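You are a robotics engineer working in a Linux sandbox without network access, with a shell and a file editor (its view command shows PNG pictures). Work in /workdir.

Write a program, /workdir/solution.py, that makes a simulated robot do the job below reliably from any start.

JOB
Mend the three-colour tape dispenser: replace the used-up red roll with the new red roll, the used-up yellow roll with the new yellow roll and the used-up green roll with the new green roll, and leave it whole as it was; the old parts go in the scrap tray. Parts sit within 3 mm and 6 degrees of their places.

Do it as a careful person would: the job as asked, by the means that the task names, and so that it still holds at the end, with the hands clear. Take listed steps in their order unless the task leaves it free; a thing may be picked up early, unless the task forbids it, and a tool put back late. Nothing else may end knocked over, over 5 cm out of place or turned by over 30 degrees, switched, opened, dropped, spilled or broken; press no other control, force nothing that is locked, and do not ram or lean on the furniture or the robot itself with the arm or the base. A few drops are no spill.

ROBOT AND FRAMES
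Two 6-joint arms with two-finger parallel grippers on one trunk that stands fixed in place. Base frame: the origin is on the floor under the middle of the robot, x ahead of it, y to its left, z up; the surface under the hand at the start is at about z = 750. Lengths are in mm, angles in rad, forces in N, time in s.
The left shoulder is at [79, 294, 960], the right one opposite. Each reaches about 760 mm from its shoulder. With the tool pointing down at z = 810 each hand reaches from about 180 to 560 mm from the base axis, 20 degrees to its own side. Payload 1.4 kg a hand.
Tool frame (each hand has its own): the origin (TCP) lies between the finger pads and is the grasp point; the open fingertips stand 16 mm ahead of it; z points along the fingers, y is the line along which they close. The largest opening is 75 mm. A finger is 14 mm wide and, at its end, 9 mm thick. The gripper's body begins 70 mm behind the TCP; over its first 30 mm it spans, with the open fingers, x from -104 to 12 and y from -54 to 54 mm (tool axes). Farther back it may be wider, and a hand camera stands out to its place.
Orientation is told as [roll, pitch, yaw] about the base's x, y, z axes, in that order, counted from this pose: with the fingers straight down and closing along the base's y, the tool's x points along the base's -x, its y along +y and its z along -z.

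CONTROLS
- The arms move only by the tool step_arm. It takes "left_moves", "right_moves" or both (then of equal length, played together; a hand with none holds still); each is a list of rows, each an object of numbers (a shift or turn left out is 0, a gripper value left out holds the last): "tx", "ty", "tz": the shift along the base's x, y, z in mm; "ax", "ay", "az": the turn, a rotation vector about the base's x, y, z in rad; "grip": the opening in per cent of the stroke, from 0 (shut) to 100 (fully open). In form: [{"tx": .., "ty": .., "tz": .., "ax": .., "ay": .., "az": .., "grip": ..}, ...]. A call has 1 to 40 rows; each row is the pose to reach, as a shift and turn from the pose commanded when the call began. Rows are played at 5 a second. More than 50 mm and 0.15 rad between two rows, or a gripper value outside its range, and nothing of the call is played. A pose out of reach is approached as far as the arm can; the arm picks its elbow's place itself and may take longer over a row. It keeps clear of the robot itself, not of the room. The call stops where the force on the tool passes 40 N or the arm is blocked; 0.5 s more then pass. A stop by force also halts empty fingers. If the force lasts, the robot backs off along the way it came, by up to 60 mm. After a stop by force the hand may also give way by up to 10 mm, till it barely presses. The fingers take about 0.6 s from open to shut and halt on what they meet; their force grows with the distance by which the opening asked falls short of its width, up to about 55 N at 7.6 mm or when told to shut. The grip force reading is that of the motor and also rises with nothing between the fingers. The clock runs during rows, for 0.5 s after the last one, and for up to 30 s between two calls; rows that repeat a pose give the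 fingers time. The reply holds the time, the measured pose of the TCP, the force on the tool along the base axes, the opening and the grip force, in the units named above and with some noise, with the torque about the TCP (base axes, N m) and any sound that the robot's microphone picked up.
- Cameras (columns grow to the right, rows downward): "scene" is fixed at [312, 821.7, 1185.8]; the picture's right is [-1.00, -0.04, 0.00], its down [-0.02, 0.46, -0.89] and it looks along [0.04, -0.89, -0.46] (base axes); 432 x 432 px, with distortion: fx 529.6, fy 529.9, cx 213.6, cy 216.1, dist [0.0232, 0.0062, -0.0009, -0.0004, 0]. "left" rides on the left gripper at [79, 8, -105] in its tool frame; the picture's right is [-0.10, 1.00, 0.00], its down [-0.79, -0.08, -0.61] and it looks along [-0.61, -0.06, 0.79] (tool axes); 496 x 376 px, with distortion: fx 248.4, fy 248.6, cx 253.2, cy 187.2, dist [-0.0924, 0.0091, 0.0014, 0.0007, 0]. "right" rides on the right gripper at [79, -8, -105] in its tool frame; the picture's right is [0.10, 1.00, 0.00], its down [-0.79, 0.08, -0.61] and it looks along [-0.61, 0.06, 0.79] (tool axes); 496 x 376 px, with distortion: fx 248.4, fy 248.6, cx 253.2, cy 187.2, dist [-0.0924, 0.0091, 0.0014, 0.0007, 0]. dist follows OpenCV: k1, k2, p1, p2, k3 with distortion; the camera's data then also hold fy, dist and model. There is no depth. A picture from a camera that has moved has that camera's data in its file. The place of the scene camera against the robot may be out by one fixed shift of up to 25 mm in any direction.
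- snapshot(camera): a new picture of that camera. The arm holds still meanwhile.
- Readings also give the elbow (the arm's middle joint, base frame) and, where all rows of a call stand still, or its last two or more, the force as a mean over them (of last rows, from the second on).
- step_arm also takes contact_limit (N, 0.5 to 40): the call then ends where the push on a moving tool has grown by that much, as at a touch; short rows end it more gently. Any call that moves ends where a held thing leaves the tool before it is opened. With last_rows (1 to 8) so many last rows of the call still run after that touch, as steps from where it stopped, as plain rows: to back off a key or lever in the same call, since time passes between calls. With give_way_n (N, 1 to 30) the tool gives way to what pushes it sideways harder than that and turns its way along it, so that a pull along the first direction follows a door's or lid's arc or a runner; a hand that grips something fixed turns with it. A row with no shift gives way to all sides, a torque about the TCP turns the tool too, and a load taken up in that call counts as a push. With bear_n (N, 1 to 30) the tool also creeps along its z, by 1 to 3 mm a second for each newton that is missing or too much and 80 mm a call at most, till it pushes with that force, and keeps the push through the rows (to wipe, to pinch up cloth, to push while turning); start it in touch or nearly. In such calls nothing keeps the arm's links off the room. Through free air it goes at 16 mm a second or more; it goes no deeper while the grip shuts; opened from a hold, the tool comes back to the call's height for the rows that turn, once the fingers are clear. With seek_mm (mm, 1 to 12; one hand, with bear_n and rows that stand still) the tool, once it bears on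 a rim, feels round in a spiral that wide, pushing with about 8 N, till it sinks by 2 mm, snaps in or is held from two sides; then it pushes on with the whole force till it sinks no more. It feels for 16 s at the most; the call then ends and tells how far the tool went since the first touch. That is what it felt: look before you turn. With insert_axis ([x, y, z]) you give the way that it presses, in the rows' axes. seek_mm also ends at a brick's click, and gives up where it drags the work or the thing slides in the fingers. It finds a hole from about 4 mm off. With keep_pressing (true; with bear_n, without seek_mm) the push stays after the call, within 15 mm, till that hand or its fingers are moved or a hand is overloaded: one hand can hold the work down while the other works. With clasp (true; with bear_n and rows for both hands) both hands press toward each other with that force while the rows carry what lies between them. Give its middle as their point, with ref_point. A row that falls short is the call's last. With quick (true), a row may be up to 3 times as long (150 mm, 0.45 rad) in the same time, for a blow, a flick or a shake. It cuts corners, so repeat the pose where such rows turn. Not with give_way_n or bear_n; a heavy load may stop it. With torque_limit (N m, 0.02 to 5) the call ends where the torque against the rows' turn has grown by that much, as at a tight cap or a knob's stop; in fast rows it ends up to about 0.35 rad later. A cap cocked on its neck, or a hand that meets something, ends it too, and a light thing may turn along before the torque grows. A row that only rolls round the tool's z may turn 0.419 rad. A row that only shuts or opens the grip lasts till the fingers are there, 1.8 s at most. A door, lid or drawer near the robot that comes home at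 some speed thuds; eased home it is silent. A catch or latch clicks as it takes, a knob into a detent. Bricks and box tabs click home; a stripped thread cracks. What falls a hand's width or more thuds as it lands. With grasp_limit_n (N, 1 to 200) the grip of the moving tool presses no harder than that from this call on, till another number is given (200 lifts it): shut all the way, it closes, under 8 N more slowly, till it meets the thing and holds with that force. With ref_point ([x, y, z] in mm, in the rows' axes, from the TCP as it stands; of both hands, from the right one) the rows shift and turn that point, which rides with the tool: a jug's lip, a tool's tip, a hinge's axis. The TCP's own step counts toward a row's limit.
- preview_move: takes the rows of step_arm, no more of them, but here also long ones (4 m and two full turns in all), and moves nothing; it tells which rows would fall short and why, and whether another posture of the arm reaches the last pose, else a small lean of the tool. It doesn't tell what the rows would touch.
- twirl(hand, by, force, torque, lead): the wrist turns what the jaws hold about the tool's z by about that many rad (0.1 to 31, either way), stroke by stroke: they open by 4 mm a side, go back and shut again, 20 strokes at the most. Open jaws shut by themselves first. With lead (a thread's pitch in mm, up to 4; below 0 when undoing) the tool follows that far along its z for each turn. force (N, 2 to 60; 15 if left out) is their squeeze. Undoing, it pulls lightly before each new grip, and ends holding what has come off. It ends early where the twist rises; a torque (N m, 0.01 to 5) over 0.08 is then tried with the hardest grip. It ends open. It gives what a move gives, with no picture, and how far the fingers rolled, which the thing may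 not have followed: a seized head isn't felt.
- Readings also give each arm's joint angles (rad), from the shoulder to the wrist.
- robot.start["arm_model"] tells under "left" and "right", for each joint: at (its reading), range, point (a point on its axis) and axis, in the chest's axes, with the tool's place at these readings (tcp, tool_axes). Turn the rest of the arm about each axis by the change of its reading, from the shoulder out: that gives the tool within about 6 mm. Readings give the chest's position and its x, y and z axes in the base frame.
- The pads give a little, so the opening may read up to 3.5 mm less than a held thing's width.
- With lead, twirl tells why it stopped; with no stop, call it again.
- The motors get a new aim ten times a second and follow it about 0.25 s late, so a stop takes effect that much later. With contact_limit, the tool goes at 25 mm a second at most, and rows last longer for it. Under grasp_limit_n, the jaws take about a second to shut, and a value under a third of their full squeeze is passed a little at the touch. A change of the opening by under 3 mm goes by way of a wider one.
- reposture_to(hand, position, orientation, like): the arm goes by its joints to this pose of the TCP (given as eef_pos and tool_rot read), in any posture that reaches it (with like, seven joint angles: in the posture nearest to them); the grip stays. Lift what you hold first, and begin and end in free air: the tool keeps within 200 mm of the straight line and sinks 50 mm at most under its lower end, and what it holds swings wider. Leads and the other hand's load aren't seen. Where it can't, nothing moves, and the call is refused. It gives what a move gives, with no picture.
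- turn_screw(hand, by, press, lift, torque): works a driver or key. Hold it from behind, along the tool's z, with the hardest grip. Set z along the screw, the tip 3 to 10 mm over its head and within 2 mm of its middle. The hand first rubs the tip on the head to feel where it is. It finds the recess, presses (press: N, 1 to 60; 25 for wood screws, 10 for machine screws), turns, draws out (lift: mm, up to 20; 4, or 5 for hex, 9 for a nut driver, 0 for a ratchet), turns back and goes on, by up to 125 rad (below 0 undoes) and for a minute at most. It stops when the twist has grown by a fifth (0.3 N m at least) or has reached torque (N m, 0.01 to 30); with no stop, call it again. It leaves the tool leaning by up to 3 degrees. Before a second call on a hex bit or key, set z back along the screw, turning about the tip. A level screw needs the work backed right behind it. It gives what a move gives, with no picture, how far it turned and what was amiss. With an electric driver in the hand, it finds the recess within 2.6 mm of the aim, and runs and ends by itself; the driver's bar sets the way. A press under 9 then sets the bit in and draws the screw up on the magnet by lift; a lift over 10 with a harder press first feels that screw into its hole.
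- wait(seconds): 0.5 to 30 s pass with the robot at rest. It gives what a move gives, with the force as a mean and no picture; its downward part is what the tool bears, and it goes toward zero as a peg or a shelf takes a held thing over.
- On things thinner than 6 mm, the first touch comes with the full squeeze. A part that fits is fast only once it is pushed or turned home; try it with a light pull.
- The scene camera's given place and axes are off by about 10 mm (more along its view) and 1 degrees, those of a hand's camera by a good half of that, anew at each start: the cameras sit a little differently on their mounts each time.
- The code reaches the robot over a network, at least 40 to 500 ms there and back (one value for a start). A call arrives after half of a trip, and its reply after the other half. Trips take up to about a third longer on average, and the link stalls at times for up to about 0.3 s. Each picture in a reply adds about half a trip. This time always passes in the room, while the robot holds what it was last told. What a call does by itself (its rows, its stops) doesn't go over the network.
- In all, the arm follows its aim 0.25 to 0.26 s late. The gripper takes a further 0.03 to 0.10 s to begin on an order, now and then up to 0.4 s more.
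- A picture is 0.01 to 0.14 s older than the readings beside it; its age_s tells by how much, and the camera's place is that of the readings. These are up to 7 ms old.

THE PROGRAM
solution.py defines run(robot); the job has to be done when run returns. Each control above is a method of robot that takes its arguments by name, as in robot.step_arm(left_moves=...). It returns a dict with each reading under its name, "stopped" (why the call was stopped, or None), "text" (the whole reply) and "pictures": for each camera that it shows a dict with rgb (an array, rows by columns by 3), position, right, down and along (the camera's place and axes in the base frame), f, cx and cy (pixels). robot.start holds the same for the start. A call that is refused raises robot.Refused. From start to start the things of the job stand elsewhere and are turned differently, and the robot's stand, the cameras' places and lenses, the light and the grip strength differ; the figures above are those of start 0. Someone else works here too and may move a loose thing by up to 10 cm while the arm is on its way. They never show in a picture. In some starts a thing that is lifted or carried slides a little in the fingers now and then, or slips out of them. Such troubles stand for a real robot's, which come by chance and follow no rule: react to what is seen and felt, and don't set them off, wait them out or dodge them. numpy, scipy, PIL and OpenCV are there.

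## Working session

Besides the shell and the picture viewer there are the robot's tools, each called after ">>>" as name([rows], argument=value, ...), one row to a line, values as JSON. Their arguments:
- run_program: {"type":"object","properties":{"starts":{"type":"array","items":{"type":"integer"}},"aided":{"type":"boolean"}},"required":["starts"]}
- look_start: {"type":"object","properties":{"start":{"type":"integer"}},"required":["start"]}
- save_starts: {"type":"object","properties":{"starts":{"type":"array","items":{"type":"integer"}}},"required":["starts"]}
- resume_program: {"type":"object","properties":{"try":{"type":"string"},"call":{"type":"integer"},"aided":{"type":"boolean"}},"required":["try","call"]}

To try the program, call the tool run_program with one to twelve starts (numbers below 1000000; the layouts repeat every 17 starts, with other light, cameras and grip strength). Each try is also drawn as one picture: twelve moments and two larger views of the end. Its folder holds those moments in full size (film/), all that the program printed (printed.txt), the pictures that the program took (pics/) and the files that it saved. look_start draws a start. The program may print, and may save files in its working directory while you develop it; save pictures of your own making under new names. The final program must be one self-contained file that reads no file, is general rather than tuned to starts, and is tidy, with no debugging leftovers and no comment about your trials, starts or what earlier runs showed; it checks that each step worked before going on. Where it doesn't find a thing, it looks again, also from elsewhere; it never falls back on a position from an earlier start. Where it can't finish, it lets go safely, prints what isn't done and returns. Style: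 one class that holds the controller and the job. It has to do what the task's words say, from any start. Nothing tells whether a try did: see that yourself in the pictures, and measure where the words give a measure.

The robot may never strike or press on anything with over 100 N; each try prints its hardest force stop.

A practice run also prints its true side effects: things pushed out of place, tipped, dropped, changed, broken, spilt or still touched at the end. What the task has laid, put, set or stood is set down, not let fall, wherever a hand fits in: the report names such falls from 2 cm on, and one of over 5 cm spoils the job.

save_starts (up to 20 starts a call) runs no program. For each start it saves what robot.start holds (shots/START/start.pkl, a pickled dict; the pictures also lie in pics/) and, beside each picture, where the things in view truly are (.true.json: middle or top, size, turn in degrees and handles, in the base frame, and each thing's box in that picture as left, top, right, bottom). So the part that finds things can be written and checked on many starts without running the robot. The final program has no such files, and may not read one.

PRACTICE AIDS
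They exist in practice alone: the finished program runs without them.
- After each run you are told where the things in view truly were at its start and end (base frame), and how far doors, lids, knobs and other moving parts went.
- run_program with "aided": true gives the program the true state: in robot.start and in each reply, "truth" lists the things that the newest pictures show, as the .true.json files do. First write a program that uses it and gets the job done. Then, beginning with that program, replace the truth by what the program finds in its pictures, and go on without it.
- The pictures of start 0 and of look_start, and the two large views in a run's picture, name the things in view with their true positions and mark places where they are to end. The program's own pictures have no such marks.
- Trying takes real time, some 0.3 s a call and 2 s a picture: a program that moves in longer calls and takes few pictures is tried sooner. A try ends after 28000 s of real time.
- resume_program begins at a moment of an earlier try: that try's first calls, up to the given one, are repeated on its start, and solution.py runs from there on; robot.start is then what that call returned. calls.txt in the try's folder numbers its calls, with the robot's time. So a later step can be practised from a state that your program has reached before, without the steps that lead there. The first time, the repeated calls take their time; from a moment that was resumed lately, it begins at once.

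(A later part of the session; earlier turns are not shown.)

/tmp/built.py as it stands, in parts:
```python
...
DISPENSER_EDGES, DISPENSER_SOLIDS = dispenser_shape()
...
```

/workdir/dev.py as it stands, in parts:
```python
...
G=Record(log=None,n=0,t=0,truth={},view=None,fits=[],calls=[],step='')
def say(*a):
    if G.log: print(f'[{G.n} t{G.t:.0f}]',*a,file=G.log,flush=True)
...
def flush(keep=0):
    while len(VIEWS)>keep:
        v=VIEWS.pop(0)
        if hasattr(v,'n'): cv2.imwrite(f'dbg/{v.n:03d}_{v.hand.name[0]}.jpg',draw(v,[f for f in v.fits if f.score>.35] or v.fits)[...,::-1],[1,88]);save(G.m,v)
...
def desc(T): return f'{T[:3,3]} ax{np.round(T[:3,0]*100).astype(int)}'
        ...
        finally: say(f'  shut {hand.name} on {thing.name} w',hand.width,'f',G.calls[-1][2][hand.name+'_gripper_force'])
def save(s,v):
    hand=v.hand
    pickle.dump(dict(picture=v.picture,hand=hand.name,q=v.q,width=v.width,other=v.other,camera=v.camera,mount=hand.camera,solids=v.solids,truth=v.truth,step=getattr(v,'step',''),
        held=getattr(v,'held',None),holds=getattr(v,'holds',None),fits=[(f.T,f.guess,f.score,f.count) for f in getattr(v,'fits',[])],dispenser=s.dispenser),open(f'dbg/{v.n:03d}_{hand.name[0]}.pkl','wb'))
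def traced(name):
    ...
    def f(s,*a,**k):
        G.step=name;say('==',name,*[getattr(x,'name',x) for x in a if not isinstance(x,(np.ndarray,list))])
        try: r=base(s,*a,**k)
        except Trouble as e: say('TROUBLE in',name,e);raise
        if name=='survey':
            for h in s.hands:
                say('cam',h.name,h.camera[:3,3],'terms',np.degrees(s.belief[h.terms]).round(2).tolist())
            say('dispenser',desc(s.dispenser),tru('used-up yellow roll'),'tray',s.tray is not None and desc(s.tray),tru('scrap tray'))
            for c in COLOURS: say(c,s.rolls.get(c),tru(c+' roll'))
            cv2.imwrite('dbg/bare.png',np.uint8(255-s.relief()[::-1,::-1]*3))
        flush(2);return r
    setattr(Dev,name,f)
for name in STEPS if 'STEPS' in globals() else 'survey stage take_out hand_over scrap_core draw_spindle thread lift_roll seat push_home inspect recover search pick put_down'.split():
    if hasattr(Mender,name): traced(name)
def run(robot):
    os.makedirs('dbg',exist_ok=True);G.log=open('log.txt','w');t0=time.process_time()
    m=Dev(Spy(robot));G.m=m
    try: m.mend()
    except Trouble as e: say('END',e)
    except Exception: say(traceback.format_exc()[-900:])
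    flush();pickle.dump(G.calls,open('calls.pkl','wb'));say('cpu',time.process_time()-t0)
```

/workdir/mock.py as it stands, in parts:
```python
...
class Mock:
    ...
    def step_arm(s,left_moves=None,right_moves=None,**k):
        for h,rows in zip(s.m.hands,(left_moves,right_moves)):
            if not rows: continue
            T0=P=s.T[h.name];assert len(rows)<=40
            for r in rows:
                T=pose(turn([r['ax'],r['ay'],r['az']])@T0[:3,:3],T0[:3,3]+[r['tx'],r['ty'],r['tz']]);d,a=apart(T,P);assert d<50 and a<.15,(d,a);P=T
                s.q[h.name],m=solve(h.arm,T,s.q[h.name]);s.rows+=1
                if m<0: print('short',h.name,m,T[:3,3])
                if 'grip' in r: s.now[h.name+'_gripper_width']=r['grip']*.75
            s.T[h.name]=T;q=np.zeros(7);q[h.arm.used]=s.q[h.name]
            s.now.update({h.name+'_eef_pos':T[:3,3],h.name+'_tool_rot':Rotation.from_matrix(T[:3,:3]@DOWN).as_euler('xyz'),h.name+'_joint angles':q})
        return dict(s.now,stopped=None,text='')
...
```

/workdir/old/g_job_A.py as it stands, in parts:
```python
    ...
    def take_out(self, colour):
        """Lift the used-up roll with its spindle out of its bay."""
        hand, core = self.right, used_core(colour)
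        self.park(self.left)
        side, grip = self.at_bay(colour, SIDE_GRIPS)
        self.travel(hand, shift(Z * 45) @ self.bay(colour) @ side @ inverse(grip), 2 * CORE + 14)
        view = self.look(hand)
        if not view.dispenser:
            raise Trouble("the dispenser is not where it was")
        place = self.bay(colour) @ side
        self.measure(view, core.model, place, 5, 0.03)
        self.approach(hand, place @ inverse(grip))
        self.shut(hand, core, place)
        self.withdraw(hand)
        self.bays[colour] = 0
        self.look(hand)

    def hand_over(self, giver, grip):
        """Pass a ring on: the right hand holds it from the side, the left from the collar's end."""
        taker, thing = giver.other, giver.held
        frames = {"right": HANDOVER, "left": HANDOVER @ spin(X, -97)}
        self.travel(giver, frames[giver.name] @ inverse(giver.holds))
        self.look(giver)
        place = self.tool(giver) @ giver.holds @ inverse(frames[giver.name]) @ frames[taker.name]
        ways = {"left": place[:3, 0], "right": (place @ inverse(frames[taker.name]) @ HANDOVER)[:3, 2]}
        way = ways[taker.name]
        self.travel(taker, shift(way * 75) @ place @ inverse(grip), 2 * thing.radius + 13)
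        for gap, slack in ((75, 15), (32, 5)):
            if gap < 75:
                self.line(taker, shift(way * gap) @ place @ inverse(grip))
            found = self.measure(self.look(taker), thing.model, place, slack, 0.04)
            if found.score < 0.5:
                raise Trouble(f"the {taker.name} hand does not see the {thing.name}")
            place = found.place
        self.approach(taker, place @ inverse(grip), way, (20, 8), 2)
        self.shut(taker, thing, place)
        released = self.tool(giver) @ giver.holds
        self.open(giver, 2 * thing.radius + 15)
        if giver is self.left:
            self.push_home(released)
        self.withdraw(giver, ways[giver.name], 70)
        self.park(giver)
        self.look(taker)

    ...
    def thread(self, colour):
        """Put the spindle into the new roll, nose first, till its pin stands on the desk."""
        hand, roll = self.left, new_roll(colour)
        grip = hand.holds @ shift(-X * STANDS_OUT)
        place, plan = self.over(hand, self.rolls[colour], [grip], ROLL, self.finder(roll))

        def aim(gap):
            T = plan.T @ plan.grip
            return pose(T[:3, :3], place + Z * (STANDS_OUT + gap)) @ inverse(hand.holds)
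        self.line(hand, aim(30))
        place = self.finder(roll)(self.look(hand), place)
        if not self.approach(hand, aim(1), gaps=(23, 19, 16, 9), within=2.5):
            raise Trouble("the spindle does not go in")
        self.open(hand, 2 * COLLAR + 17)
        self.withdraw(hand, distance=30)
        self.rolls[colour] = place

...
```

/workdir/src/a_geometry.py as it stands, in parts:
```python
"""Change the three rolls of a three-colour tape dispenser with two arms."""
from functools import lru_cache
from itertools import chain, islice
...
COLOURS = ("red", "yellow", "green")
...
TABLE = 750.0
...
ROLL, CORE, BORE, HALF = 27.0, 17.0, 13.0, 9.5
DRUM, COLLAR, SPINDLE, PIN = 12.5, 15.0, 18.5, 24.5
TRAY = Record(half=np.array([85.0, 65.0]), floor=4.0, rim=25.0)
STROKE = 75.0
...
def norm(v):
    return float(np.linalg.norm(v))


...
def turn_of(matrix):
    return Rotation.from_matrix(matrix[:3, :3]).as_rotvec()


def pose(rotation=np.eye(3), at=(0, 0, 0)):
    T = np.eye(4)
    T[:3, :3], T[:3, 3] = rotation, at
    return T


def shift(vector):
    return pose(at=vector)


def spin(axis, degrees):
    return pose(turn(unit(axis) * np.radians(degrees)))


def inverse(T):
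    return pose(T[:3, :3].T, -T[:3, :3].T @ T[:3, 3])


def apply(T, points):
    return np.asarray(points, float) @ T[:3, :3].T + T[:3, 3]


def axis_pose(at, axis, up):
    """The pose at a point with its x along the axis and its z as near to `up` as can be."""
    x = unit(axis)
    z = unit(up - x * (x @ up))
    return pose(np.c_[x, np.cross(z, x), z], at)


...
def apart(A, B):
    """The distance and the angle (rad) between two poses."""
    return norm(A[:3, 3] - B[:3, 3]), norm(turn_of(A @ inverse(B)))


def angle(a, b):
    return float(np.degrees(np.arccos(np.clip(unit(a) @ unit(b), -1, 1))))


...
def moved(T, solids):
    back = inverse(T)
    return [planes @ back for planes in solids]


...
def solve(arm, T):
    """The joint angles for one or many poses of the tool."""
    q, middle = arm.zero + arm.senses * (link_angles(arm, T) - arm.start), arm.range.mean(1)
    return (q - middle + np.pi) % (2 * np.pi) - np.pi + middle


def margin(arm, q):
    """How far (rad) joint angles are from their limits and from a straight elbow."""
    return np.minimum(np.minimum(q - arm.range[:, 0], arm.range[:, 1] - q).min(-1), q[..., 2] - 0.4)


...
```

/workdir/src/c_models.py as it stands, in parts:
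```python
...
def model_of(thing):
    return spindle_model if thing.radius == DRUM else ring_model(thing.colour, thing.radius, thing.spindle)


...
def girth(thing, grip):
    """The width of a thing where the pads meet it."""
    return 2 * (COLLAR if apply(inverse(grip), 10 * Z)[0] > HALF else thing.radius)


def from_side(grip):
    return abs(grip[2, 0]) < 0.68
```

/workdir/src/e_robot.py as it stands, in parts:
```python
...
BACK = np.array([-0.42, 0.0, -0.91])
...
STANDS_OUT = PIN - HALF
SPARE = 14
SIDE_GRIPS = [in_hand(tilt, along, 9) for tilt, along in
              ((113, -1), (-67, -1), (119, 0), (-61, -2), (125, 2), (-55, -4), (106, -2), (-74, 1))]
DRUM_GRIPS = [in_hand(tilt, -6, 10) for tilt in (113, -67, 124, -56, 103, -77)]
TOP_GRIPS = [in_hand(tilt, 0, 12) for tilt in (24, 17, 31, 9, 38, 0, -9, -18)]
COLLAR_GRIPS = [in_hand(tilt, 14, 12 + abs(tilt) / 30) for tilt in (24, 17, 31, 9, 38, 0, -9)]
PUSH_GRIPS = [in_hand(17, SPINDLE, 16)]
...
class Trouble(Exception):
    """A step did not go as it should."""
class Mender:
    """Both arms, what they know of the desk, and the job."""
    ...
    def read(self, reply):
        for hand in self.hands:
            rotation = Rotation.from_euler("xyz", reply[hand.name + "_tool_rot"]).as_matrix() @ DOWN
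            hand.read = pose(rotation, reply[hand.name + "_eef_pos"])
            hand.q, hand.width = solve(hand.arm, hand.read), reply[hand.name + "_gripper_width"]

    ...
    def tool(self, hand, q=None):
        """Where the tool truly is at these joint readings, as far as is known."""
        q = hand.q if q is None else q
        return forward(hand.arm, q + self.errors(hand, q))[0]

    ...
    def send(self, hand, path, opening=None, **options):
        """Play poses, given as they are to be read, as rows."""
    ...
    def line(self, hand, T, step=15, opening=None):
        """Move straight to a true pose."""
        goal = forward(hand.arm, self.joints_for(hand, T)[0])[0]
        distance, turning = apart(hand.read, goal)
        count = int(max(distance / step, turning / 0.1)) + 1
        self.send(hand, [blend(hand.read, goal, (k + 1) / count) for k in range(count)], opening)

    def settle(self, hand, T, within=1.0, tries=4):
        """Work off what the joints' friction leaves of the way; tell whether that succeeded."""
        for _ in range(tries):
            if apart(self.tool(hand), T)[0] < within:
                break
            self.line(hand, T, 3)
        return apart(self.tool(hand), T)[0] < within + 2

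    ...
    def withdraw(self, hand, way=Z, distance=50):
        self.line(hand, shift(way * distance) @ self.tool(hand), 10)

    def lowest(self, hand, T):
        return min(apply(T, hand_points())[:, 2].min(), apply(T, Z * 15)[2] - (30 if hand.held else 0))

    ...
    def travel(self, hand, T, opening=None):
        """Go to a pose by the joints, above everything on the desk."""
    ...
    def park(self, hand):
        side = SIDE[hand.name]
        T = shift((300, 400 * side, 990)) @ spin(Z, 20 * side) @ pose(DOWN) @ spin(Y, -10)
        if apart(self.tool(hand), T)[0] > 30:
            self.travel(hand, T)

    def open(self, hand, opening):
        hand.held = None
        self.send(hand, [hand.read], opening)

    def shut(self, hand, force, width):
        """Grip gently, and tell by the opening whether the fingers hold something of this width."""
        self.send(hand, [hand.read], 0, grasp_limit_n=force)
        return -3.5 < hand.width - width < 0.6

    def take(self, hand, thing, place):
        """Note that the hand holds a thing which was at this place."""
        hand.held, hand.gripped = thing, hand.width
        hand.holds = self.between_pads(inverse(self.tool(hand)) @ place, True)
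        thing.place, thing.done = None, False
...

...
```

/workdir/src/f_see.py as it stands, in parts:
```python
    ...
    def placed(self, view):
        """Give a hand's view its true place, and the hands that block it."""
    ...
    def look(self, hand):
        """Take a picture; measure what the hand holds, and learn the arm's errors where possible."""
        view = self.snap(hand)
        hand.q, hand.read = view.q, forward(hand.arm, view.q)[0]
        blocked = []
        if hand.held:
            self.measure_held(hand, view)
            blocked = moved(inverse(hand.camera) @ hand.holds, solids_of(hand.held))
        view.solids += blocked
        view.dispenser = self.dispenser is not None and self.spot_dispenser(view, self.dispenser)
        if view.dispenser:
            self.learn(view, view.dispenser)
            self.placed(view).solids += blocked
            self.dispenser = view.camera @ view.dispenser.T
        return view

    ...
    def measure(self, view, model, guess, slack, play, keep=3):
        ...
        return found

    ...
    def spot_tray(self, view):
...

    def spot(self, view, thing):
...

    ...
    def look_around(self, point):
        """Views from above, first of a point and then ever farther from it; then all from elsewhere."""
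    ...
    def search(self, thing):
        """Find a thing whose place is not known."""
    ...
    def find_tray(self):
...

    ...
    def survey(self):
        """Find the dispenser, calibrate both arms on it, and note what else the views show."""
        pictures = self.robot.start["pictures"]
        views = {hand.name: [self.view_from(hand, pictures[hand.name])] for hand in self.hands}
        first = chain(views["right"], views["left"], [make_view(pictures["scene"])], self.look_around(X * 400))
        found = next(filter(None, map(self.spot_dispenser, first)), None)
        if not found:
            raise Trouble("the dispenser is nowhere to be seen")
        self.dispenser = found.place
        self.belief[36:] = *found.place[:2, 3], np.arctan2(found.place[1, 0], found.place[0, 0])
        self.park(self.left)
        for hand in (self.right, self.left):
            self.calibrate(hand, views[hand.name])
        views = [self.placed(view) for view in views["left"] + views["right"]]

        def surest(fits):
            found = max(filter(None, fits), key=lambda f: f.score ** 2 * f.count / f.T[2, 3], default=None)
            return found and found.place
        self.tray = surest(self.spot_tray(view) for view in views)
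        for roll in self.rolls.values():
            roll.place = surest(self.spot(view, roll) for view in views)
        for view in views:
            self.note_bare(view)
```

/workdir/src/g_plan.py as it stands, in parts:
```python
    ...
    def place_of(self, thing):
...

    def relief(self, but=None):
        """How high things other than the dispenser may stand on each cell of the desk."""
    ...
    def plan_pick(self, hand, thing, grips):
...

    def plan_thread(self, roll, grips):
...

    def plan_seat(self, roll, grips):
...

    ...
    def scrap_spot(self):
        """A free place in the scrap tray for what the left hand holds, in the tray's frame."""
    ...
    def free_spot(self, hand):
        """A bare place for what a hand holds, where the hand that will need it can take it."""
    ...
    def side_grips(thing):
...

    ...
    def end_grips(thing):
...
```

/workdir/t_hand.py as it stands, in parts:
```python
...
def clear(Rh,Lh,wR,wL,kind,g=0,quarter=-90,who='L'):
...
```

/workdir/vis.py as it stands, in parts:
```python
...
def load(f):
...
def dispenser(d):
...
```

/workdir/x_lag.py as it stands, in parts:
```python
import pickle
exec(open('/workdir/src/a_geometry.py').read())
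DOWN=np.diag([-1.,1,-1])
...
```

```bash
cd /workdir && cat > src/h_job.py <<'E'
    # ---------------------------------------------------------------------------- handling

    def sight(self, hand, thing):
        """Look at a resting thing, and note where it is now."""
        view, expected = self.look(hand), self.place_of(thing)
        if self.bays[thing.colour] is thing:
            return self.need_dispenser(view)
        upright = expected[2, 0] > 0.99
        if upright:
            expected = axis_pose(expected[:3, 3], Z, expected[:3, 2])
        found = self.measure(view, model_of(thing), expected, 16, 0.03 if upright else 0.15)
        found = found if found.score > 0.62 and found.count > 30 else self.spot(view, thing)
        if not found:
            thing.place, thing.hint = None, expected[:3, 3]
            raise Trouble(f"the {thing.name} is not where it was")
        thing.place = axis_pose(found.place[:3, 3], found.place[:3, 0], expected[:3, 2])

    def need_dispenser(self, view):
        if not view.dispenser:
            self.recover()
            if not any(other.dispenser for other in self.look_around(self.dispenser[:3, 3])):
                raise Trouble("the dispenser is nowhere to be seen")
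            raise Trouble("the dispenser was not where it had been")

    def over(self, hand, thing, planner, opening=None):
        """Go above a resting thing and look at it; gives the plan, fitted to what was seen."""
        self.park(hand.other)
        for _ in range(3):
            before, plan = self.place_of(thing), planner()
            if not plan:
                raise Trouble(f"the {thing.name} is out of the {hand.name} hand's reach")
            self.travel(hand, shift(Z * 48) @ plan.T, opening)
            self.sight(hand, thing)
            change = self.place_of(thing) @ inverse(before)
            if norm(apply(change, before[:3, 3]) - before[:3, 3]) < 18 and norm(turn_of(change)) < 0.2:
                plan.T = change @ plan.T
                return plan
        raise Trouble(f"the {thing.name} does not stay in its place")

    def pick(self, hand, thing, grips):
        width = 2 * thing.radius
        plan = self.over(hand, thing, lambda: self.plan_pick(hand, thing, grips), width + SPARE)
        self.approach(hand, plan.T, (26, 14, 6, 0))
        if not self.settle(hand, plan.T, 1.2, 3):
            raise Trouble(f"something keeps the {hand.name} hand from the {thing.name}")
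        if not self.shut(hand, thing.force, width):
            raise Trouble(f"the {hand.name} hand closed to {hand.width} mm at the {thing.name}")
        self.take(hand, thing, self.place_of(thing))
        if thing.spindle and not from_side(hand.holds):
            thing.spindle = 0
        self.withdraw(hand)
        self.look(hand)

    def above(self, hand, place):
        """Carry a thing to above a place and look; gives the place as the hand will have it."""
        self.park(hand.other)
        plan = self.plan(hand, place, [hand.holds], hand.width, self.relief())
        if not plan:
            raise Trouble(f"a place is out of the {hand.name} hand's reach")
        self.travel(hand, shift(Z * 55) @ plan.T)
        return plan.T @ plan.grip, self.look(hand)

    def put_down(self, hand, place):
        thing = hand.held
        self.approach(hand, place @ inverse(hand.holds), (26, 14, 6, 1))
        if thing.spindle is not None and not from_side(hand.holds):
            self.settle(hand, shift(Z * 1.5) @ place @ inverse(hand.holds), 3, 2)
            thing.spindle, thing.fast = STANDS_OUT, False
        self.open(hand, hand.width + SPARE)
        thing.place = place
        self.withdraw(hand)

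    def set_aside(self, hand):
        self.put_down(hand, self.above(hand, self.free_spot(hand))[0])

    def meet(self, holder, plan, opening):
        """Bring the free hand to what the other holds; gives that thing's place."""
        taker, thing = holder.other, holder.held
        if max(apart(plan.place, self.tool(holder) @ holder.holds)) > 0.01:
            self.park(taker)
            self.travel(holder, plan.place @ inverse(holder.holds))
            self.look(holder)
        place = self.tool(holder) @ holder.holds
        way = (place @ plan.T)[:3, :3] @ BACK
        self.travel(taker, shift(way * 80) @ place @ plan.T, opening)
        for gaps, slack in (((), 16), ((45, 26), 5)):
            self.approach(taker, place @ plan.T, gaps, way)
            found = self.measure(self.look(taker), model_of(thing), place, slack, 0.04)
            if found.score < 0.5:
                raise Trouble(f"the {taker.name} hand does not see the {thing.name}")
            place = found.place
        self.approach(taker, place @ plan.T, (19, 12, 6, 0), way)
        self.settle(taker, place @ plan.T, 1.5, 2)
        return place

    def back_off(self, hand):
        self.withdraw(hand, self.tool(hand)[:3, :3] @ BACK, 80)

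    def hand_over(self, giver, grips):
        """Pass a thing to the other hand, if that can take it with one of these grips."""
        taker, thing = giver.other, giver.held
        width = girth(thing, grips[0])
        plan = not taker.held and self.meeting(giver, grips, width)
        if not plan:
            return False
        place = self.meet(giver, plan, width + SPARE)
        if not self.shut(taker, thing.force, width):
            raise Trouble(f"the {taker.name} hand closed to {taker.width} mm at the {thing.name}")
        self.take(taker, thing, place)
        self.open(giver, giver.width + 10)
        self.back_off(giver)
        self.look(taker)
        return True

    def obtain(self, thing, hand, grips, suits):
        """Get a thing into a hand with a grip that suits, by way of the other hand or the desk if need be."""
        other, grips = hand.other, [grip for grip in grips if suits(grip)]
        if not grips:
            raise Trouble(f"no grip on the {thing.name} will do")
        for _ in range(7):
            if hand.held is thing and suits(hand.holds):
                return
            if other.held is thing and not hand.held:
                if not self.hand_over(other, grips):
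                    self.set_aside(other)
                continue
            taker, choice = (hand, None) if hand.held else self.taker_for(thing, hand, grips)
            if not taker.held:
                self.pick(taker, thing, choice)
            elif not ((taker.held is thing or taker.held.radius == DRUM and not from_side(taker.holds))
                      and self.hand_over(taker, self.counter_grips(taker.held, taker.holds))):
                self.set_aside(taker)
        raise Trouble(f"the {hand.name} hand does not get a good grip on the {thing.name}")

    def counter_grips(self, thing, grip):
        return self.end_grips(thing) if from_side(grip) else self.side_grips(thing)

    def taker_for(self, thing, hand, grips):
        """Which hand should pick a thing up, and how, if it is wanted in this hand with these grips."""
        if self.place_of(thing) is None:
            self.search(thing)
        every = self.side_grips(thing) + self.end_grips(thing)
        for taker, choice in ((hand, grips), (hand.other, self.counter_grips(thing, grips[0])),
                              (hand, every), (hand.other, every)):
            if self.plan_pick(taker, thing, choice):
                return taker, choice
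        thing.hint, thing.place = self.place_of(thing)[:3, 3], None
        raise Trouble(f"the {thing.name} lies where neither hand can take it")

    # ---------------------------------------------------------------------------- the job

    def ready_roll(self, roll):
        """Make sure that a new roll stands where the right hand can work on it."""
        held = any(hand.held is roll for hand in self.hands)
        if roll.place is None and not held:
            self.search(roll)
        if held or roll.place[2, 0] < 0.98 or not self.plan_thread(roll, COLLAR_GRIPS):
            by_left = self.left.held is roll or not held and self.plan_pick(self.left, roll, TOP_GRIPS)
            hand = self.left if by_left else self.right
            self.obtain(roll, hand, TOP_GRIPS, lambda grip: not from_side(grip))
            self.set_aside(hand)

    def draw_spindle(self, colour):
        """The left hand lifts the used-up roll out of its bay; the right draws the spindle from it."""
        core, spindle, roll = self.cores[colour], self.spindles[colour], self.rolls[colour]
        self.ready_roll(roll)
        self.obtain(core, self.left, SIDE_GRIPS, from_side)
        plans = sorted(filter(None, (self.plan_thread(roll, [grip]) for grip in COLLAR_GRIPS)), key=lambda p: p.cost)
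        hand, plan = self.right, self.meeting(self.left, [p.grip for p in plans if p.cost < plans[0].cost + 40], 2 * COLLAR)
        if not plan:
            self.set_aside(self.left)
            raise Trouble(f"the fingers do not fit round the collar of the {spindle.name}")
        place = self.meet(self.left, plan, 2 * COLLAR + 12)
        for back in (2, 4, 6, None):
            if self.shut(hand, core.force, 2 * COLLAR):
                break
            if back is None or hand.width < 2 * COLLAR:
                raise Trouble(f"the right hand closed to {hand.width} mm at the {spindle.name}")
            self.open(hand, 2 * COLLAR + 10)
            self.settle(hand, place @ shift(X * back) @ plan.T, 0.8)
        self.shut(hand, spindle.force, 2 * COLLAR)
        self.take(hand, spindle, place)
        start = self.tool(hand)
        for distance in (24, 60):
            self.line(hand, shift(place[:3, 0] * distance) @ start, 4)
        core.spindle = None
        self.look(self.left)

    def scrap(self, colour):
        """Lay the used-up roll in the scrap tray, and see that it is there."""
        hand, core = self.left, self.cores[colour]
        if self.tray is None:
            self.find_tray()
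        if self.left.held is not core and self.right.held is not core and core.place is None:
            self.search(core)
        if not self.in_tray(core):
            self.obtain(core, hand, SIDE_GRIPS + TOP_GRIPS, lambda grip: True)
            place, view = self.above(hand, self.tray @ self.scrap_spot())
            found, before = self.measure(view, tray_model, self.tray, 20, 0.03), self.tray
            if found.score < 0.6:
                found = self.spot_tray(view)
                self.tray = found and found.place
                raise Trouble("the scrap tray is not where it was")
            self.tray = axis_pose(found.place[:3, 3], found.place[:3, 0] * (1, 1, 0), Z)
            self.tray[2, 3] = (self.tray[2, 3] + TABLE) / 2
            self.put_down(hand, self.tray @ inverse(before) @ place)
            self.sight(hand, core)
        core.done = self.in_tray(core)

    def in_tray(self, thing):
        if thing.place is None:
            return False
        local = apply(inverse(self.tray), thing.place[:3, 3])
        return (np.abs(local[:2]) < TRAY.half - 8).all() and local[2] < 35

    def thread(self, colour):
        """Put the spindle into the new roll, nose first, till its pin stands on the desk."""
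        hand, spindle, roll = self.right, self.spindles[colour], self.rolls[colour]
        self.ready_roll(roll)
        self.obtain(spindle, hand, COLLAR_GRIPS, lambda grip: self.plan_thread(roll, [grip]))
        plan = self.over(hand, roll, lambda: self.plan_thread(roll, [hand.holds]))
        attitude = (plan.T @ plan.grip)[:3, :3]

        def aim():
            return pose(attitude, roll.place[:3, 3] + Z * STANDS_OUT) @ inverse(hand.holds)
        self.approach(hand, aim(), (38, 29))
        self.sight(hand, roll)
        self.approach(hand, aim(), (25, 22, 19, 16, 12, 6, 1))
        if not self.settle(hand, shift(Z) @ aim(), 3, 2):
            raise Trouble(f"the {spindle.name} does not go into the new roll")
        self.open(hand, 2 * COLLAR + SPARE)
        roll.spindle = STANDS_OUT
        self.withdraw(hand, distance=30)

    def push_home(self, roll):
        """The right fingertips push on the collar till the spindle snaps into the roll."""
        plan = self.meeting(self.left, PUSH_GRIPS, 0)
        if not plan:
            raise Trouble(f"the spindle in the {roll.name} is out of reach")
        plan.T, self.sounds = shift(X * (roll.spindle + 2)) @ plan.T, ""
        place = self.meet(self.left, plan, 11)
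        for depth in range(8, 45 + int(roll.spindle), 7):
            if "snap" not in self.sounds:
                self.line(self.right, place @ shift(X * -depth) @ plan.T, 4)
        roll.spindle, roll.fast = 0, True
        self.back_off(self.right)
        self.look(self.left)

    def seat(self, colour):
        """Lower the new roll with its spindle into the bay, and see that it sits there."""
        hand, roll = self.left, self.rolls[colour]
        self.obtain(roll, hand, SIDE_GRIPS, lambda grip: self.plan_seat(roll, [grip]))
        if not roll.fast:
            return self.push_home(roll)
        before = self.bay(colour)
        place, view = self.above(hand, before)
        self.need_dispenser(view)
        if apart(before, self.bay(colour))[0] > 15:
            raise Trouble("the dispenser is not where it was")

        def aim(along):
            return self.bay(colour) @ shift(X * along) @ inverse(before) @ place @ inverse(hand.holds)
        self.approach(hand, aim(-2.5), (46, 38))
        self.look(hand)
        # The collar passes the wall with room to spare, then slides down on it to let the nose in.
        self.approach(hand, aim(-2.5), (33, 29, 24))
        self.approach(hand, aim(1.5), (20, 15, 8, 0))
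        if not any(self.settle(hand, aim(along), 1.2, 2) for along in (0.5, -2, 3)):
            raise Trouble(f"the {roll.name} does not go into its bay")
        self.open(hand, 2 * ROLL + 12)
        self.bays[colour] = roll
        self.withdraw(hand)
        self.inspect(roll, self.look(hand))

    def inspect(self, roll, view):
        """See whether a new roll sits in its bay within 3 mm and 6 degrees."""
        bay = self.bay(roll.colour)
        found = self.measure(view, model_of(roll), bay, 10, 0.1)
        off = apply(inverse(bay), found.place[:3, 3])
        roll.done = found.score > 0.5 and norm(off) < 3 and angle(found.place[:3, 0], bay[:3, 0]) < 6
        if not roll.done:
            self.bays[roll.colour], roll.hint = None, bay[:3, 3]
            roll.place = found.place if found.score > 0.5 else None
            raise Trouble(f"the {roll.name} does not sit in its bay")

    def recover(self):
        """After trouble: feel what the hands still hold, and get them clear."""
        for hand in self.hands:
            with suppress(Trouble):
                self.send(hand, [hand.read] * 3)
        for hand in self.hands:
            if hand.held and hand.width < hand.gripped - 6:
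                hand.held.hint, hand.held = self.tool(hand)[:3, 3], None
        for hand in sorted(self.hands, key=lambda hand: bool(hand.held)):
            core = hand.held and self.cores[hand.held.colour]
            if core and hand.held.radius == DRUM and core.spindle is not None:
                hand.held = None if hand.other.held is core else core
            with suppress(Trouble):
                if not hand.held:
                    self.open(hand, min(hand.width + 12, STROKE))
                if apart(self.tool(hand), self.tool(hand.other))[0] < 70:
                    self.back_off(hand)
                elif self.lowest(hand, self.tool(hand)) < TABLE + 60:
                    self.withdraw(hand)

    def renew(self, colour):
        """Take the steps that one colour still needs, each up to a few times."""
        core, roll, tries = self.cores[colour], self.rolls[colour], Counter()
        while not (core.done and roll.done):
            if core.spindle is not None:
                step = self.draw_spindle
            elif not core.done and tries["scrap"] < TRIES and (self.left.held is core or not self.right.held):
                step = self.scrap
            else:
                step = self.thread if roll.spindle is None else self.seat
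            tries[step.__name__] += 1
            if tries[step.__name__] > TRIES or roll.done and step != self.scrap:
                return
            try:
                step(colour)
            except Trouble as trouble:
                print(trouble)
                self.recover()

    def let_go(self):
        """Set down whatever the hands still hold, and take them away."""
        for hand in self.hands * 2:
            with suppress(Trouble):
                if hand.held:
                    self.set_aside(hand)
                self.park(hand)

    def mend(self):
        try:
            self.survey()
            for colour in COLOURS:
                self.renew(colour)
                self.let_go()
        except Trouble as trouble:
            print(trouble)
            self.recover()
        for thing in [*self.cores.values(), *self.rolls.values()]:
            if not thing.done:
                print(f"Not done: the {thing.name} is not in {'its bay' if thing.radius == ROLL else 'the scrap tray'}.")


def run(robot):
    Mender(robot).mend()
E
python3 - <<'E'
s=open('/workdir/src/a_geometry.py').read()
s=s.replace('from functools','from collections import Counter\nfrom contextlib import suppress\nfrom functools')
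open('/workdir/src/a_geometry.py','w').write(s)
s=open('/workdir/src/e_robot.py').read()
s=s.replace('SPARE = 14\n','SPARE = 14\nTRIES = 7\n')
open('/workdir/src/e_robot.py','w').write(s)
s=open('/workdir/src/f_see.py').read()
s=s.replace('''            self.placed(view).solids += blocked
''','''            self.placed(view).solids += blocked + moved(view.dispenser.T, DISPENSER_SOLIDS)
''')
open('/workdir/src/f_see.py','w').write(s)
s=open('/workdir/dev.py').read()
a=s.index('    def shut(s');b=s.index('def save(')
s=s[:a]+'''    def shut(s,hand,force,width):
        ok=super().shut(hand,force,width);say(f'  shut {hand.name} for {width} w',hand.width,ok,'other moved',s.tool(hand.other)[:3,3]-getattr(s,'p0',s.tool(hand.other)[:3,3]) if G.step in('meet',) else '');return ok
    def meeting(s,holder,grips,width):
        p=super().meeting(holder,grips,width)
        say('  meeting',p and (desc(p.place),f'room {p.room:.1f} grip',desc(inverse(p.T)),'q',solve(holder.arm,p.place@inverse(holder.holds)),solve(holder.other.arm,p.place@p.T)));return p
    def approach(s,hand,T,gaps,way=Z):
        s.p0=s.tool(hand.other)[:3,3]
        super().approach(hand,T,gaps,way)
        if gaps: say(f'  approach {hand.name} to {gaps[-1]} err',s.tool(hand)[:3,3]-T[:3,3]-way*gaps[-1],'q3 %.2f'%hand.q[2])
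    def recover(s):
        say('RECOVER',sys.exc_info()[1]);say('  truth',[(t['name'],t['centre'],t.get('tilt')) for t in getattr(G,'fresh',[]) if any(k in t['name'] for k in('red','yellow','green','ribbed')) and 'centre' in t and abs(t['centre'][2]-795)>1]);super().recover();say('  holds',[(h.held and h.held.name,h.width) for h in s.hands])
'''+s[b:]
s=s.replace("s.rolls.get(c),tru","s.rolls[c].place is not None and s.rolls[c].place[:3,3],tru")
s=s.replace("'survey stage take_out hand_over scrap_core draw_spindle thread lift_roll seat push_home inspect recover search pick put_down'","'survey hand_over meet scrap draw_spindle thread seat push_home inspect search pick put_down set_aside find_tray'")
s=s.replace("if not isinstance(x,(np.ndarray,list))]","if isinstance(x,str) or hasattr(x,'name')]").replace("except Trouble as e: say('TROUBLE in',name,e);raise","except Trouble as e: raise")
s=s.replace("flush();pickle.dump(G.calls","say('DONE' if all(t.done for t in m.things[:6]) else 'UNFINISHED');flush();pickle.dump(G.calls")
open('/workdir/dev.py','w').write(s)
s=open('/workdir/mock.py').read()
s=s.replace("s.q[h.name],m=solve(h.arm,T,s.q[h.name]);","s.q[h.name]=solve(h.arm,T);m=margin(h.arm,s.q[h.name]);")
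open('/workdir/mock.py','w').write(s)
E
cat > t_plan.py <<'E'
from mock import *
import json,sys
def truth(s):
    T={}
    for f in glob.glob(f'/workdir/shots/{s}/pics/*.true.json'):
        for t in json.load(open(f))['things']: T[t['name']]=t
    return T
def setup(s):
    m=Mender(Mock(s));T=truth(s);c=lambda n:np.array(T[n]['centre'])
    m.dispenser=axis_pose(c('used-up yellow roll'),c('used-up red roll')-c('used-up green roll'),Z);m.bare+=1
    m.tray=shift((*c('scrap tray')[:2],750))@spin(Z,T['scrap tray']['yaw']+90)
    for k in COLOURS: m.rolls[k].place=axis_pose(c(k+' roll'),Z,X)
    return m
def tilt(g): return round(np.degrees(np.arctan2(-g[0,0],-g[2,0])))
def d(p,h): return f'{tilt(p.grip):4}/{np.degrees(np.arcsin(p.T[2,1])):3.0f} r{min(p.room,9):.0f} e{solve(h.arm,p.T)[2]:.1f}' if p else '      ------    '
if __name__=='__main__':
  for s in range(17):
    m=setup(s);t=time.time();o=f'{s:2}'
    for k in COLOURS:
        p=m.plan_pick(m.left,m.cores[k],SIDE_GRIPS);m.bays[k]=None;o+=' |'+d(p,m.left)+d(m.plan_seat(m.rolls[k],SIDE_GRIPS),m.left)[:11]
        q=m.plan_thread(m.rolls[k],COLLAR_GRIPS);r=m.plan_pick(m.right,m.rolls[k],TOP_GRIPS);o+=d(q,m.right)[:4]+d(q,m.right)[-5:]+d(r,m.right)[:4]
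        m.left.held,m.left.holds=m.cores[k],p.grip;sp=m.scrap_spot();m.cores[k].place=m.tray@sp;o+=f' t{sp[0,3]:3.0f},{sp[1,3]:3.0f}'
    print(o,f'{time.time()-t:.0f}s')
E
python3 t_plan.py
```

```text
 0 | 113/  0 r5 e1.7 113/  0 r5  24 e0.8  24 t 48,  0 | 113/  0 r5 e1.8 113/  0 r5  24 e2.6  24 t-48,  0 | 113/  0 r5 e1.8 113/  0 r5  24 e2.1  24 t  0,  0 5s
 1 | -67/  0 r3 e1.7 -67/  0 r5  24 e1.8  24 t 48,  0 | -67/  0 r3 e1.4 -67/  0 r5  24 e2.5  24 t-48,  0 | -67/  0 r3 e1.1 -67/  0 r5  24 e2.3  24 t  0,  0 6s
 2 | -67/  0 r3 e2.4 -67/  0 r5  24 e2.1  24 t 48,  0 | -67/  0 r3 e2.2 -67/  0 r5  24 e2.4  24 t-48,  0 | -67/  0 r3 e2.0 -67/  0 r5  24 e2.5  24 t  0,  0 5s
 3 | -67/  0 r3 e2.2 -67/  0 r5  24 e2.2  24 t 48,  0 | -67/  0 r3 e2.1 -67/  0 r5  38 e0.7  38 t-48,  0 | -67/  0 r3 e1.9 -67/  0 r5  24 e2.0  24 t  0,  0 4sTraceback (most recent call last):
  File "/workdir/t_plan.py", line 22, in <module>
    m.left.held,m.left.holds=m.cores[k],p.grip;sp=m.scrap_spot();m.cores[k].place=m.tray@sp;o+=f' t{sp[0,3]:3.0f},{sp[1,3]:3.0f}'
                                                  ~~~~~~~~~~~~^^
  File "/tmp/built.py", line 1132, in scrap_spot
    raise Trouble("no free place in the scrap tray is in reach")
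dev.Trouble: no free place in the scrap tray is in reach
```

```bash
cd /workdir; ls; wc -l src/*.py dev.py; cat src/a_geometry.py
```

```text
C
L
__pycache__
base.py
dev.py
fit0.py
fit1.pkl
fit1.py
fit2.py
fit3.py
fit4.py
fit5.pkl
fit5.py
lg.py
lk.py
mock.py
mont.py
old
pics
reach.py
runs
shots
show_truth.py
solution.py
src
start0
sub.py
t_bay.py
t_body.py
t_find.py
t_geo.py
t_hand.py
t_lag.py
t_plan.py
v
vis.py
x_body.py
x_body2.py
x_drop.py
x_lag.py
zoom.py
  203 src/a_geometry.py
  141 src/b_vision.py
  206 src/c_models.py
  119 src/d_find.py
  194 src/e_robot.py
  196 src/f_see.py
  140 src/g_plan.py
  348 src/h_job.py
  107 dev.py
 1654 total
"""Change the three rolls of a three-colour tape dispenser with two arms."""
from collections import Counter
from contextlib import suppress
from functools import lru_cache
from itertools import chain, islice
from types import SimpleNamespace as Record

import cv2
import numpy as np
from scipy.spatial import ConvexHull
from scipy.spatial.transform import Rotation

# Lengths are in mm. Poses are 4 x 4 matrices. Rolls, cores and spindles have their axis along
# their own x, which points from the spindle's nose to its collar. The dispenser's frame has its
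# origin in the middle spindle, x along the spindles, y toward the cutters and z up.
COLOURS = ("red", "yellow", "green")
BAY = {"red": 54.0, "yellow": 0.0, "green": -54.0}
TABLE = 750.0
AXLE_HEIGHT = 45.0
ROLL, CORE, BORE, HALF = 27.0, 17.0, 13.0, 9.5
DRUM, COLLAR, SPINDLE, PIN = 12.5, 15.0, 18.5, 24.5
TRAY = Record(half=np.array([85.0, 65.0]), floor=4.0, rim=25.0)
STROKE = 75.0
X, Y, Z = np.eye(3)
SIDE = {"left": 1, "right": -1}


# ---------------------------------------------------------------------------------- geometry

def unit(v):
    v = np.asarray(v, float)
    return v / np.maximum(np.linalg.norm(v, axis=-1, keepdims=True), 1e-9)


def norm(v):
    return float(np.linalg.norm(v))


def turn(vector):
    return cv2.Rodrigues(np.asarray(vector, float))[0]


def turn_of(matrix):
    return Rotation.from_matrix(matrix[:3, :3]).as_rotvec()


def pose(rotation=np.eye(3), at=(0, 0, 0)):
    T = np.eye(4)
    T[:3, :3], T[:3, 3] = rotation, at
    return T


def shift(vector):
    return pose(at=vector)


def spin(axis, degrees):
    return pose(turn(unit(axis) * np.radians(degrees)))


def inverse(T):
    return pose(T[:3, :3].T, -T[:3, :3].T @ T[:3, 3])


def apply(T, points):
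    return np.asarray(points, float) @ T[:3, :3].T + T[:3, 3]


def axis_pose(at, axis, up):
    """The pose at a point with its x along the axis and its z as near to `up` as can be."""
    x = unit(axis)
    z = unit(up - x * (x @ up))
    return pose(np.c_[x, np.cross(z, x), z], at)


def blend(A, B, share):
    rotation = turn(turn_of(B @ inverse(A)) * share) @ A[:3, :3]
    return pose(rotation, A[:3, 3] + (B[:3, 3] - A[:3, 3]) * share)


def apart(A, B):
    """The distance and the angle (rad) between two poses."""
    return norm(A[:3, 3] - B[:3, 3]), norm(turn_of(A @ inverse(B)))


def angle(a, b):
    return float(np.degrees(np.arccos(np.clip(unit(a) @ unit(b), -1, 1))))


def lattice(*spans):
    axes = [np.arange(-int(reach / step), int(reach / step) + 1) * step for reach, step in spans]
    return np.stack(np.meshgrid(*axes, indexing="ij"), -1).reshape(-1, len(axes))


def solid(corners, grow=0.0):
    """A convex body as rows of planes (n, d), with n.p + d < 0 inside."""
    planes = np.unique(ConvexHull(np.asarray(corners, float)).equations.round(5), axis=0)
    return planes - [0, 0, 0, grow]


def box(low, high):
    return np.r_[np.c_[np.eye(3), -np.asarray(high, float)], np.c_[-np.eye(3), low]]


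def cylinder(radius, start, end, grow=0.0, sides=20):
    t = np.arange(sides) * 2 * np.pi / sides
    mantle = np.c_[np.zeros(sides), np.cos(t), np.sin(t), np.full(sides, -radius)]
    return np.r_[mantle, [[-1, 0, 0, start], [1, 0, 0, -end]]] - [0, 0, 0, grow]


def moved(T, solids):
    back = inverse(T)
    return [planes @ back for planes in solids]


def clearance(points, solids):
    """About the least distance between the points and the solids; below zero inside."""
    return min([(points @ s[:, :3].T + s[:, 3]).max(1).min() for s in solids], default=999.0)


def hidden(points, solids):
    """Which points cannot be seen from the origin for the solids."""
    result = np.zeros(len(points), bool)
    for planes in solids:
        slope = points @ planes[:, :3].T
        slope = np.where(np.abs(slope) < 1e-9, 1e-9, slope)
        t = -planes[:, 3] / slope
        result |= np.where(slope < 0, t, 0).max(1) < np.minimum(np.where(slope > 0, t, 1).min(1), 1)
    return result


# -------------------------------------------------------------------------------- kinematics

def make_arm(model, chest):
    """An arm that turns, bends three times in an upright plane, leans out of it and rolls."""
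    used = [i for i, axis in enumerate(model["axis"]) if norm(axis) > 0.5]
    u, _, vt = np.linalg.svd(np.array(model["tool_axes"]).T)
    points, axes = apply(chest, model["point"])[used], unit(np.array(model["axis"])[used] @ chest[:3, :3].T)
    tool = chest @ pose(u @ vt, model["tcp"])
    wrist = points[5] + axes[5] * ((points[4] - points[5]) @ axes[5])
    flat, sense = unit((wrist - points[0]) * (1, 1, 0)) + 1j * Z, -np.sign(axes[0][2])
    arm = Record(used=used, zero=np.array(model["at"])[used], range=np.array(model["range"])[used],
                 points=points, axes=axes, tool=tool, wrist=apply(inverse(tool), wrist),
                 shoulder=(points[1] - points[0]) @ flat, links=np.abs(np.diff(points[1:4] @ flat)),
                 offset=(wrist - points[3]) @ flat / (sense * axes[4] @ flat),
                 senses=np.array([sense, 1, 1, 1, sense, sense]))
    arm.start = link_angles(arm, tool)
    return arm


def link_angles(arm, T):
    """The joints' angles, but for their zeros, at one or many poses of the tool."""
    x, z = T[..., :3, 0], T[..., :3, 2]
    wrist = T[..., :3, :3] @ arm.wrist + T[..., :3, 3] - arm.points[0]
    out = unit(wrist * (1, 1, 0))
    across, flat = np.cross(Z, out), out + 1j * Z
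    ahead = unit(np.cross(z, across))
    hand, (upper, fore) = (ahead * flat).sum(-1), arm.links
    span = (wrist * flat).sum(-1) - arm.shoulder - arm.offset * hand
    bend = np.arccos(np.clip((upper ** 2 + abs(span) ** 2 - fore ** 2) / (2 * upper * abs(span)), -1, 1))
    first = np.angle(span) + bend
    second = np.angle(span - upper * np.exp(1j * first))
    return np.stack([-np.arctan2(out[..., 1], out[..., 0]), -first, first - second, second - np.angle(hand),
                     np.arcsin(np.clip((z * across).sum(-1), -1, 1)),
                     np.arctan2((np.cross(ahead, x) * z).sum(-1), -(ahead * x).sum(-1))], -1)


def solve(arm, T):
    """The joint angles for one or many poses of the tool."""
    q, middle = arm.zero + arm.senses * (link_angles(arm, T) - arm.start), arm.range.mean(1)
    return (q - middle + np.pi) % (2 * np.pi) - np.pi + middle


def margin(arm, q):
    """How far (rad) joint angles are from their limits and from a straight elbow."""
    return np.minimum(np.minimum(q - arm.range[:, 0], arm.range[:, 1] - q).min(-1), q[..., 2] - 0.4)


def forward(arm, q):
    """The tool's pose, and a point and the direction of each joint's axis."""
    R, t, points, axes = np.eye(3), np.zeros(3), [], []
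    for point, axis, change in zip(arm.points, arm.axes, q - arm.zero):
        points.append(R @ point + t)
        axes.append(R @ axis)
        R = R @ turn(axis * change)
        t = points[-1] - R @ point
    return pose(R, t) @ arm.tool, np.array(points), np.array(axes)


def joint_loads(arm, q):
    """A rough guess of the torque (N m) that the arm's weight puts on each joint."""
    T, points, axes = forward(arm, q)
    masses = [(1, points[1:3].mean(0), 1.2), (2, points[2:4].mean(0), 1.0),
              (3, points[3:5].mean(0), 0.45), (5, apply(T, (-40, 0, -120)), 1.0)]
    return np.array([sum(axes[j] @ np.cross(at - points[j], -Z * 9.81e-3 * mass)
                         for link, at, mass in masses if link >= j) for j in range(6)])


def joint_errors(terms, loads):
    """True less read joint angles: an offset, a sag under load and the play taken up by it."""
    offset, sag, play = np.reshape(terms, (3, 6))
    return offset + sag * loads + play * np.tanh(loads / 0.1)
```

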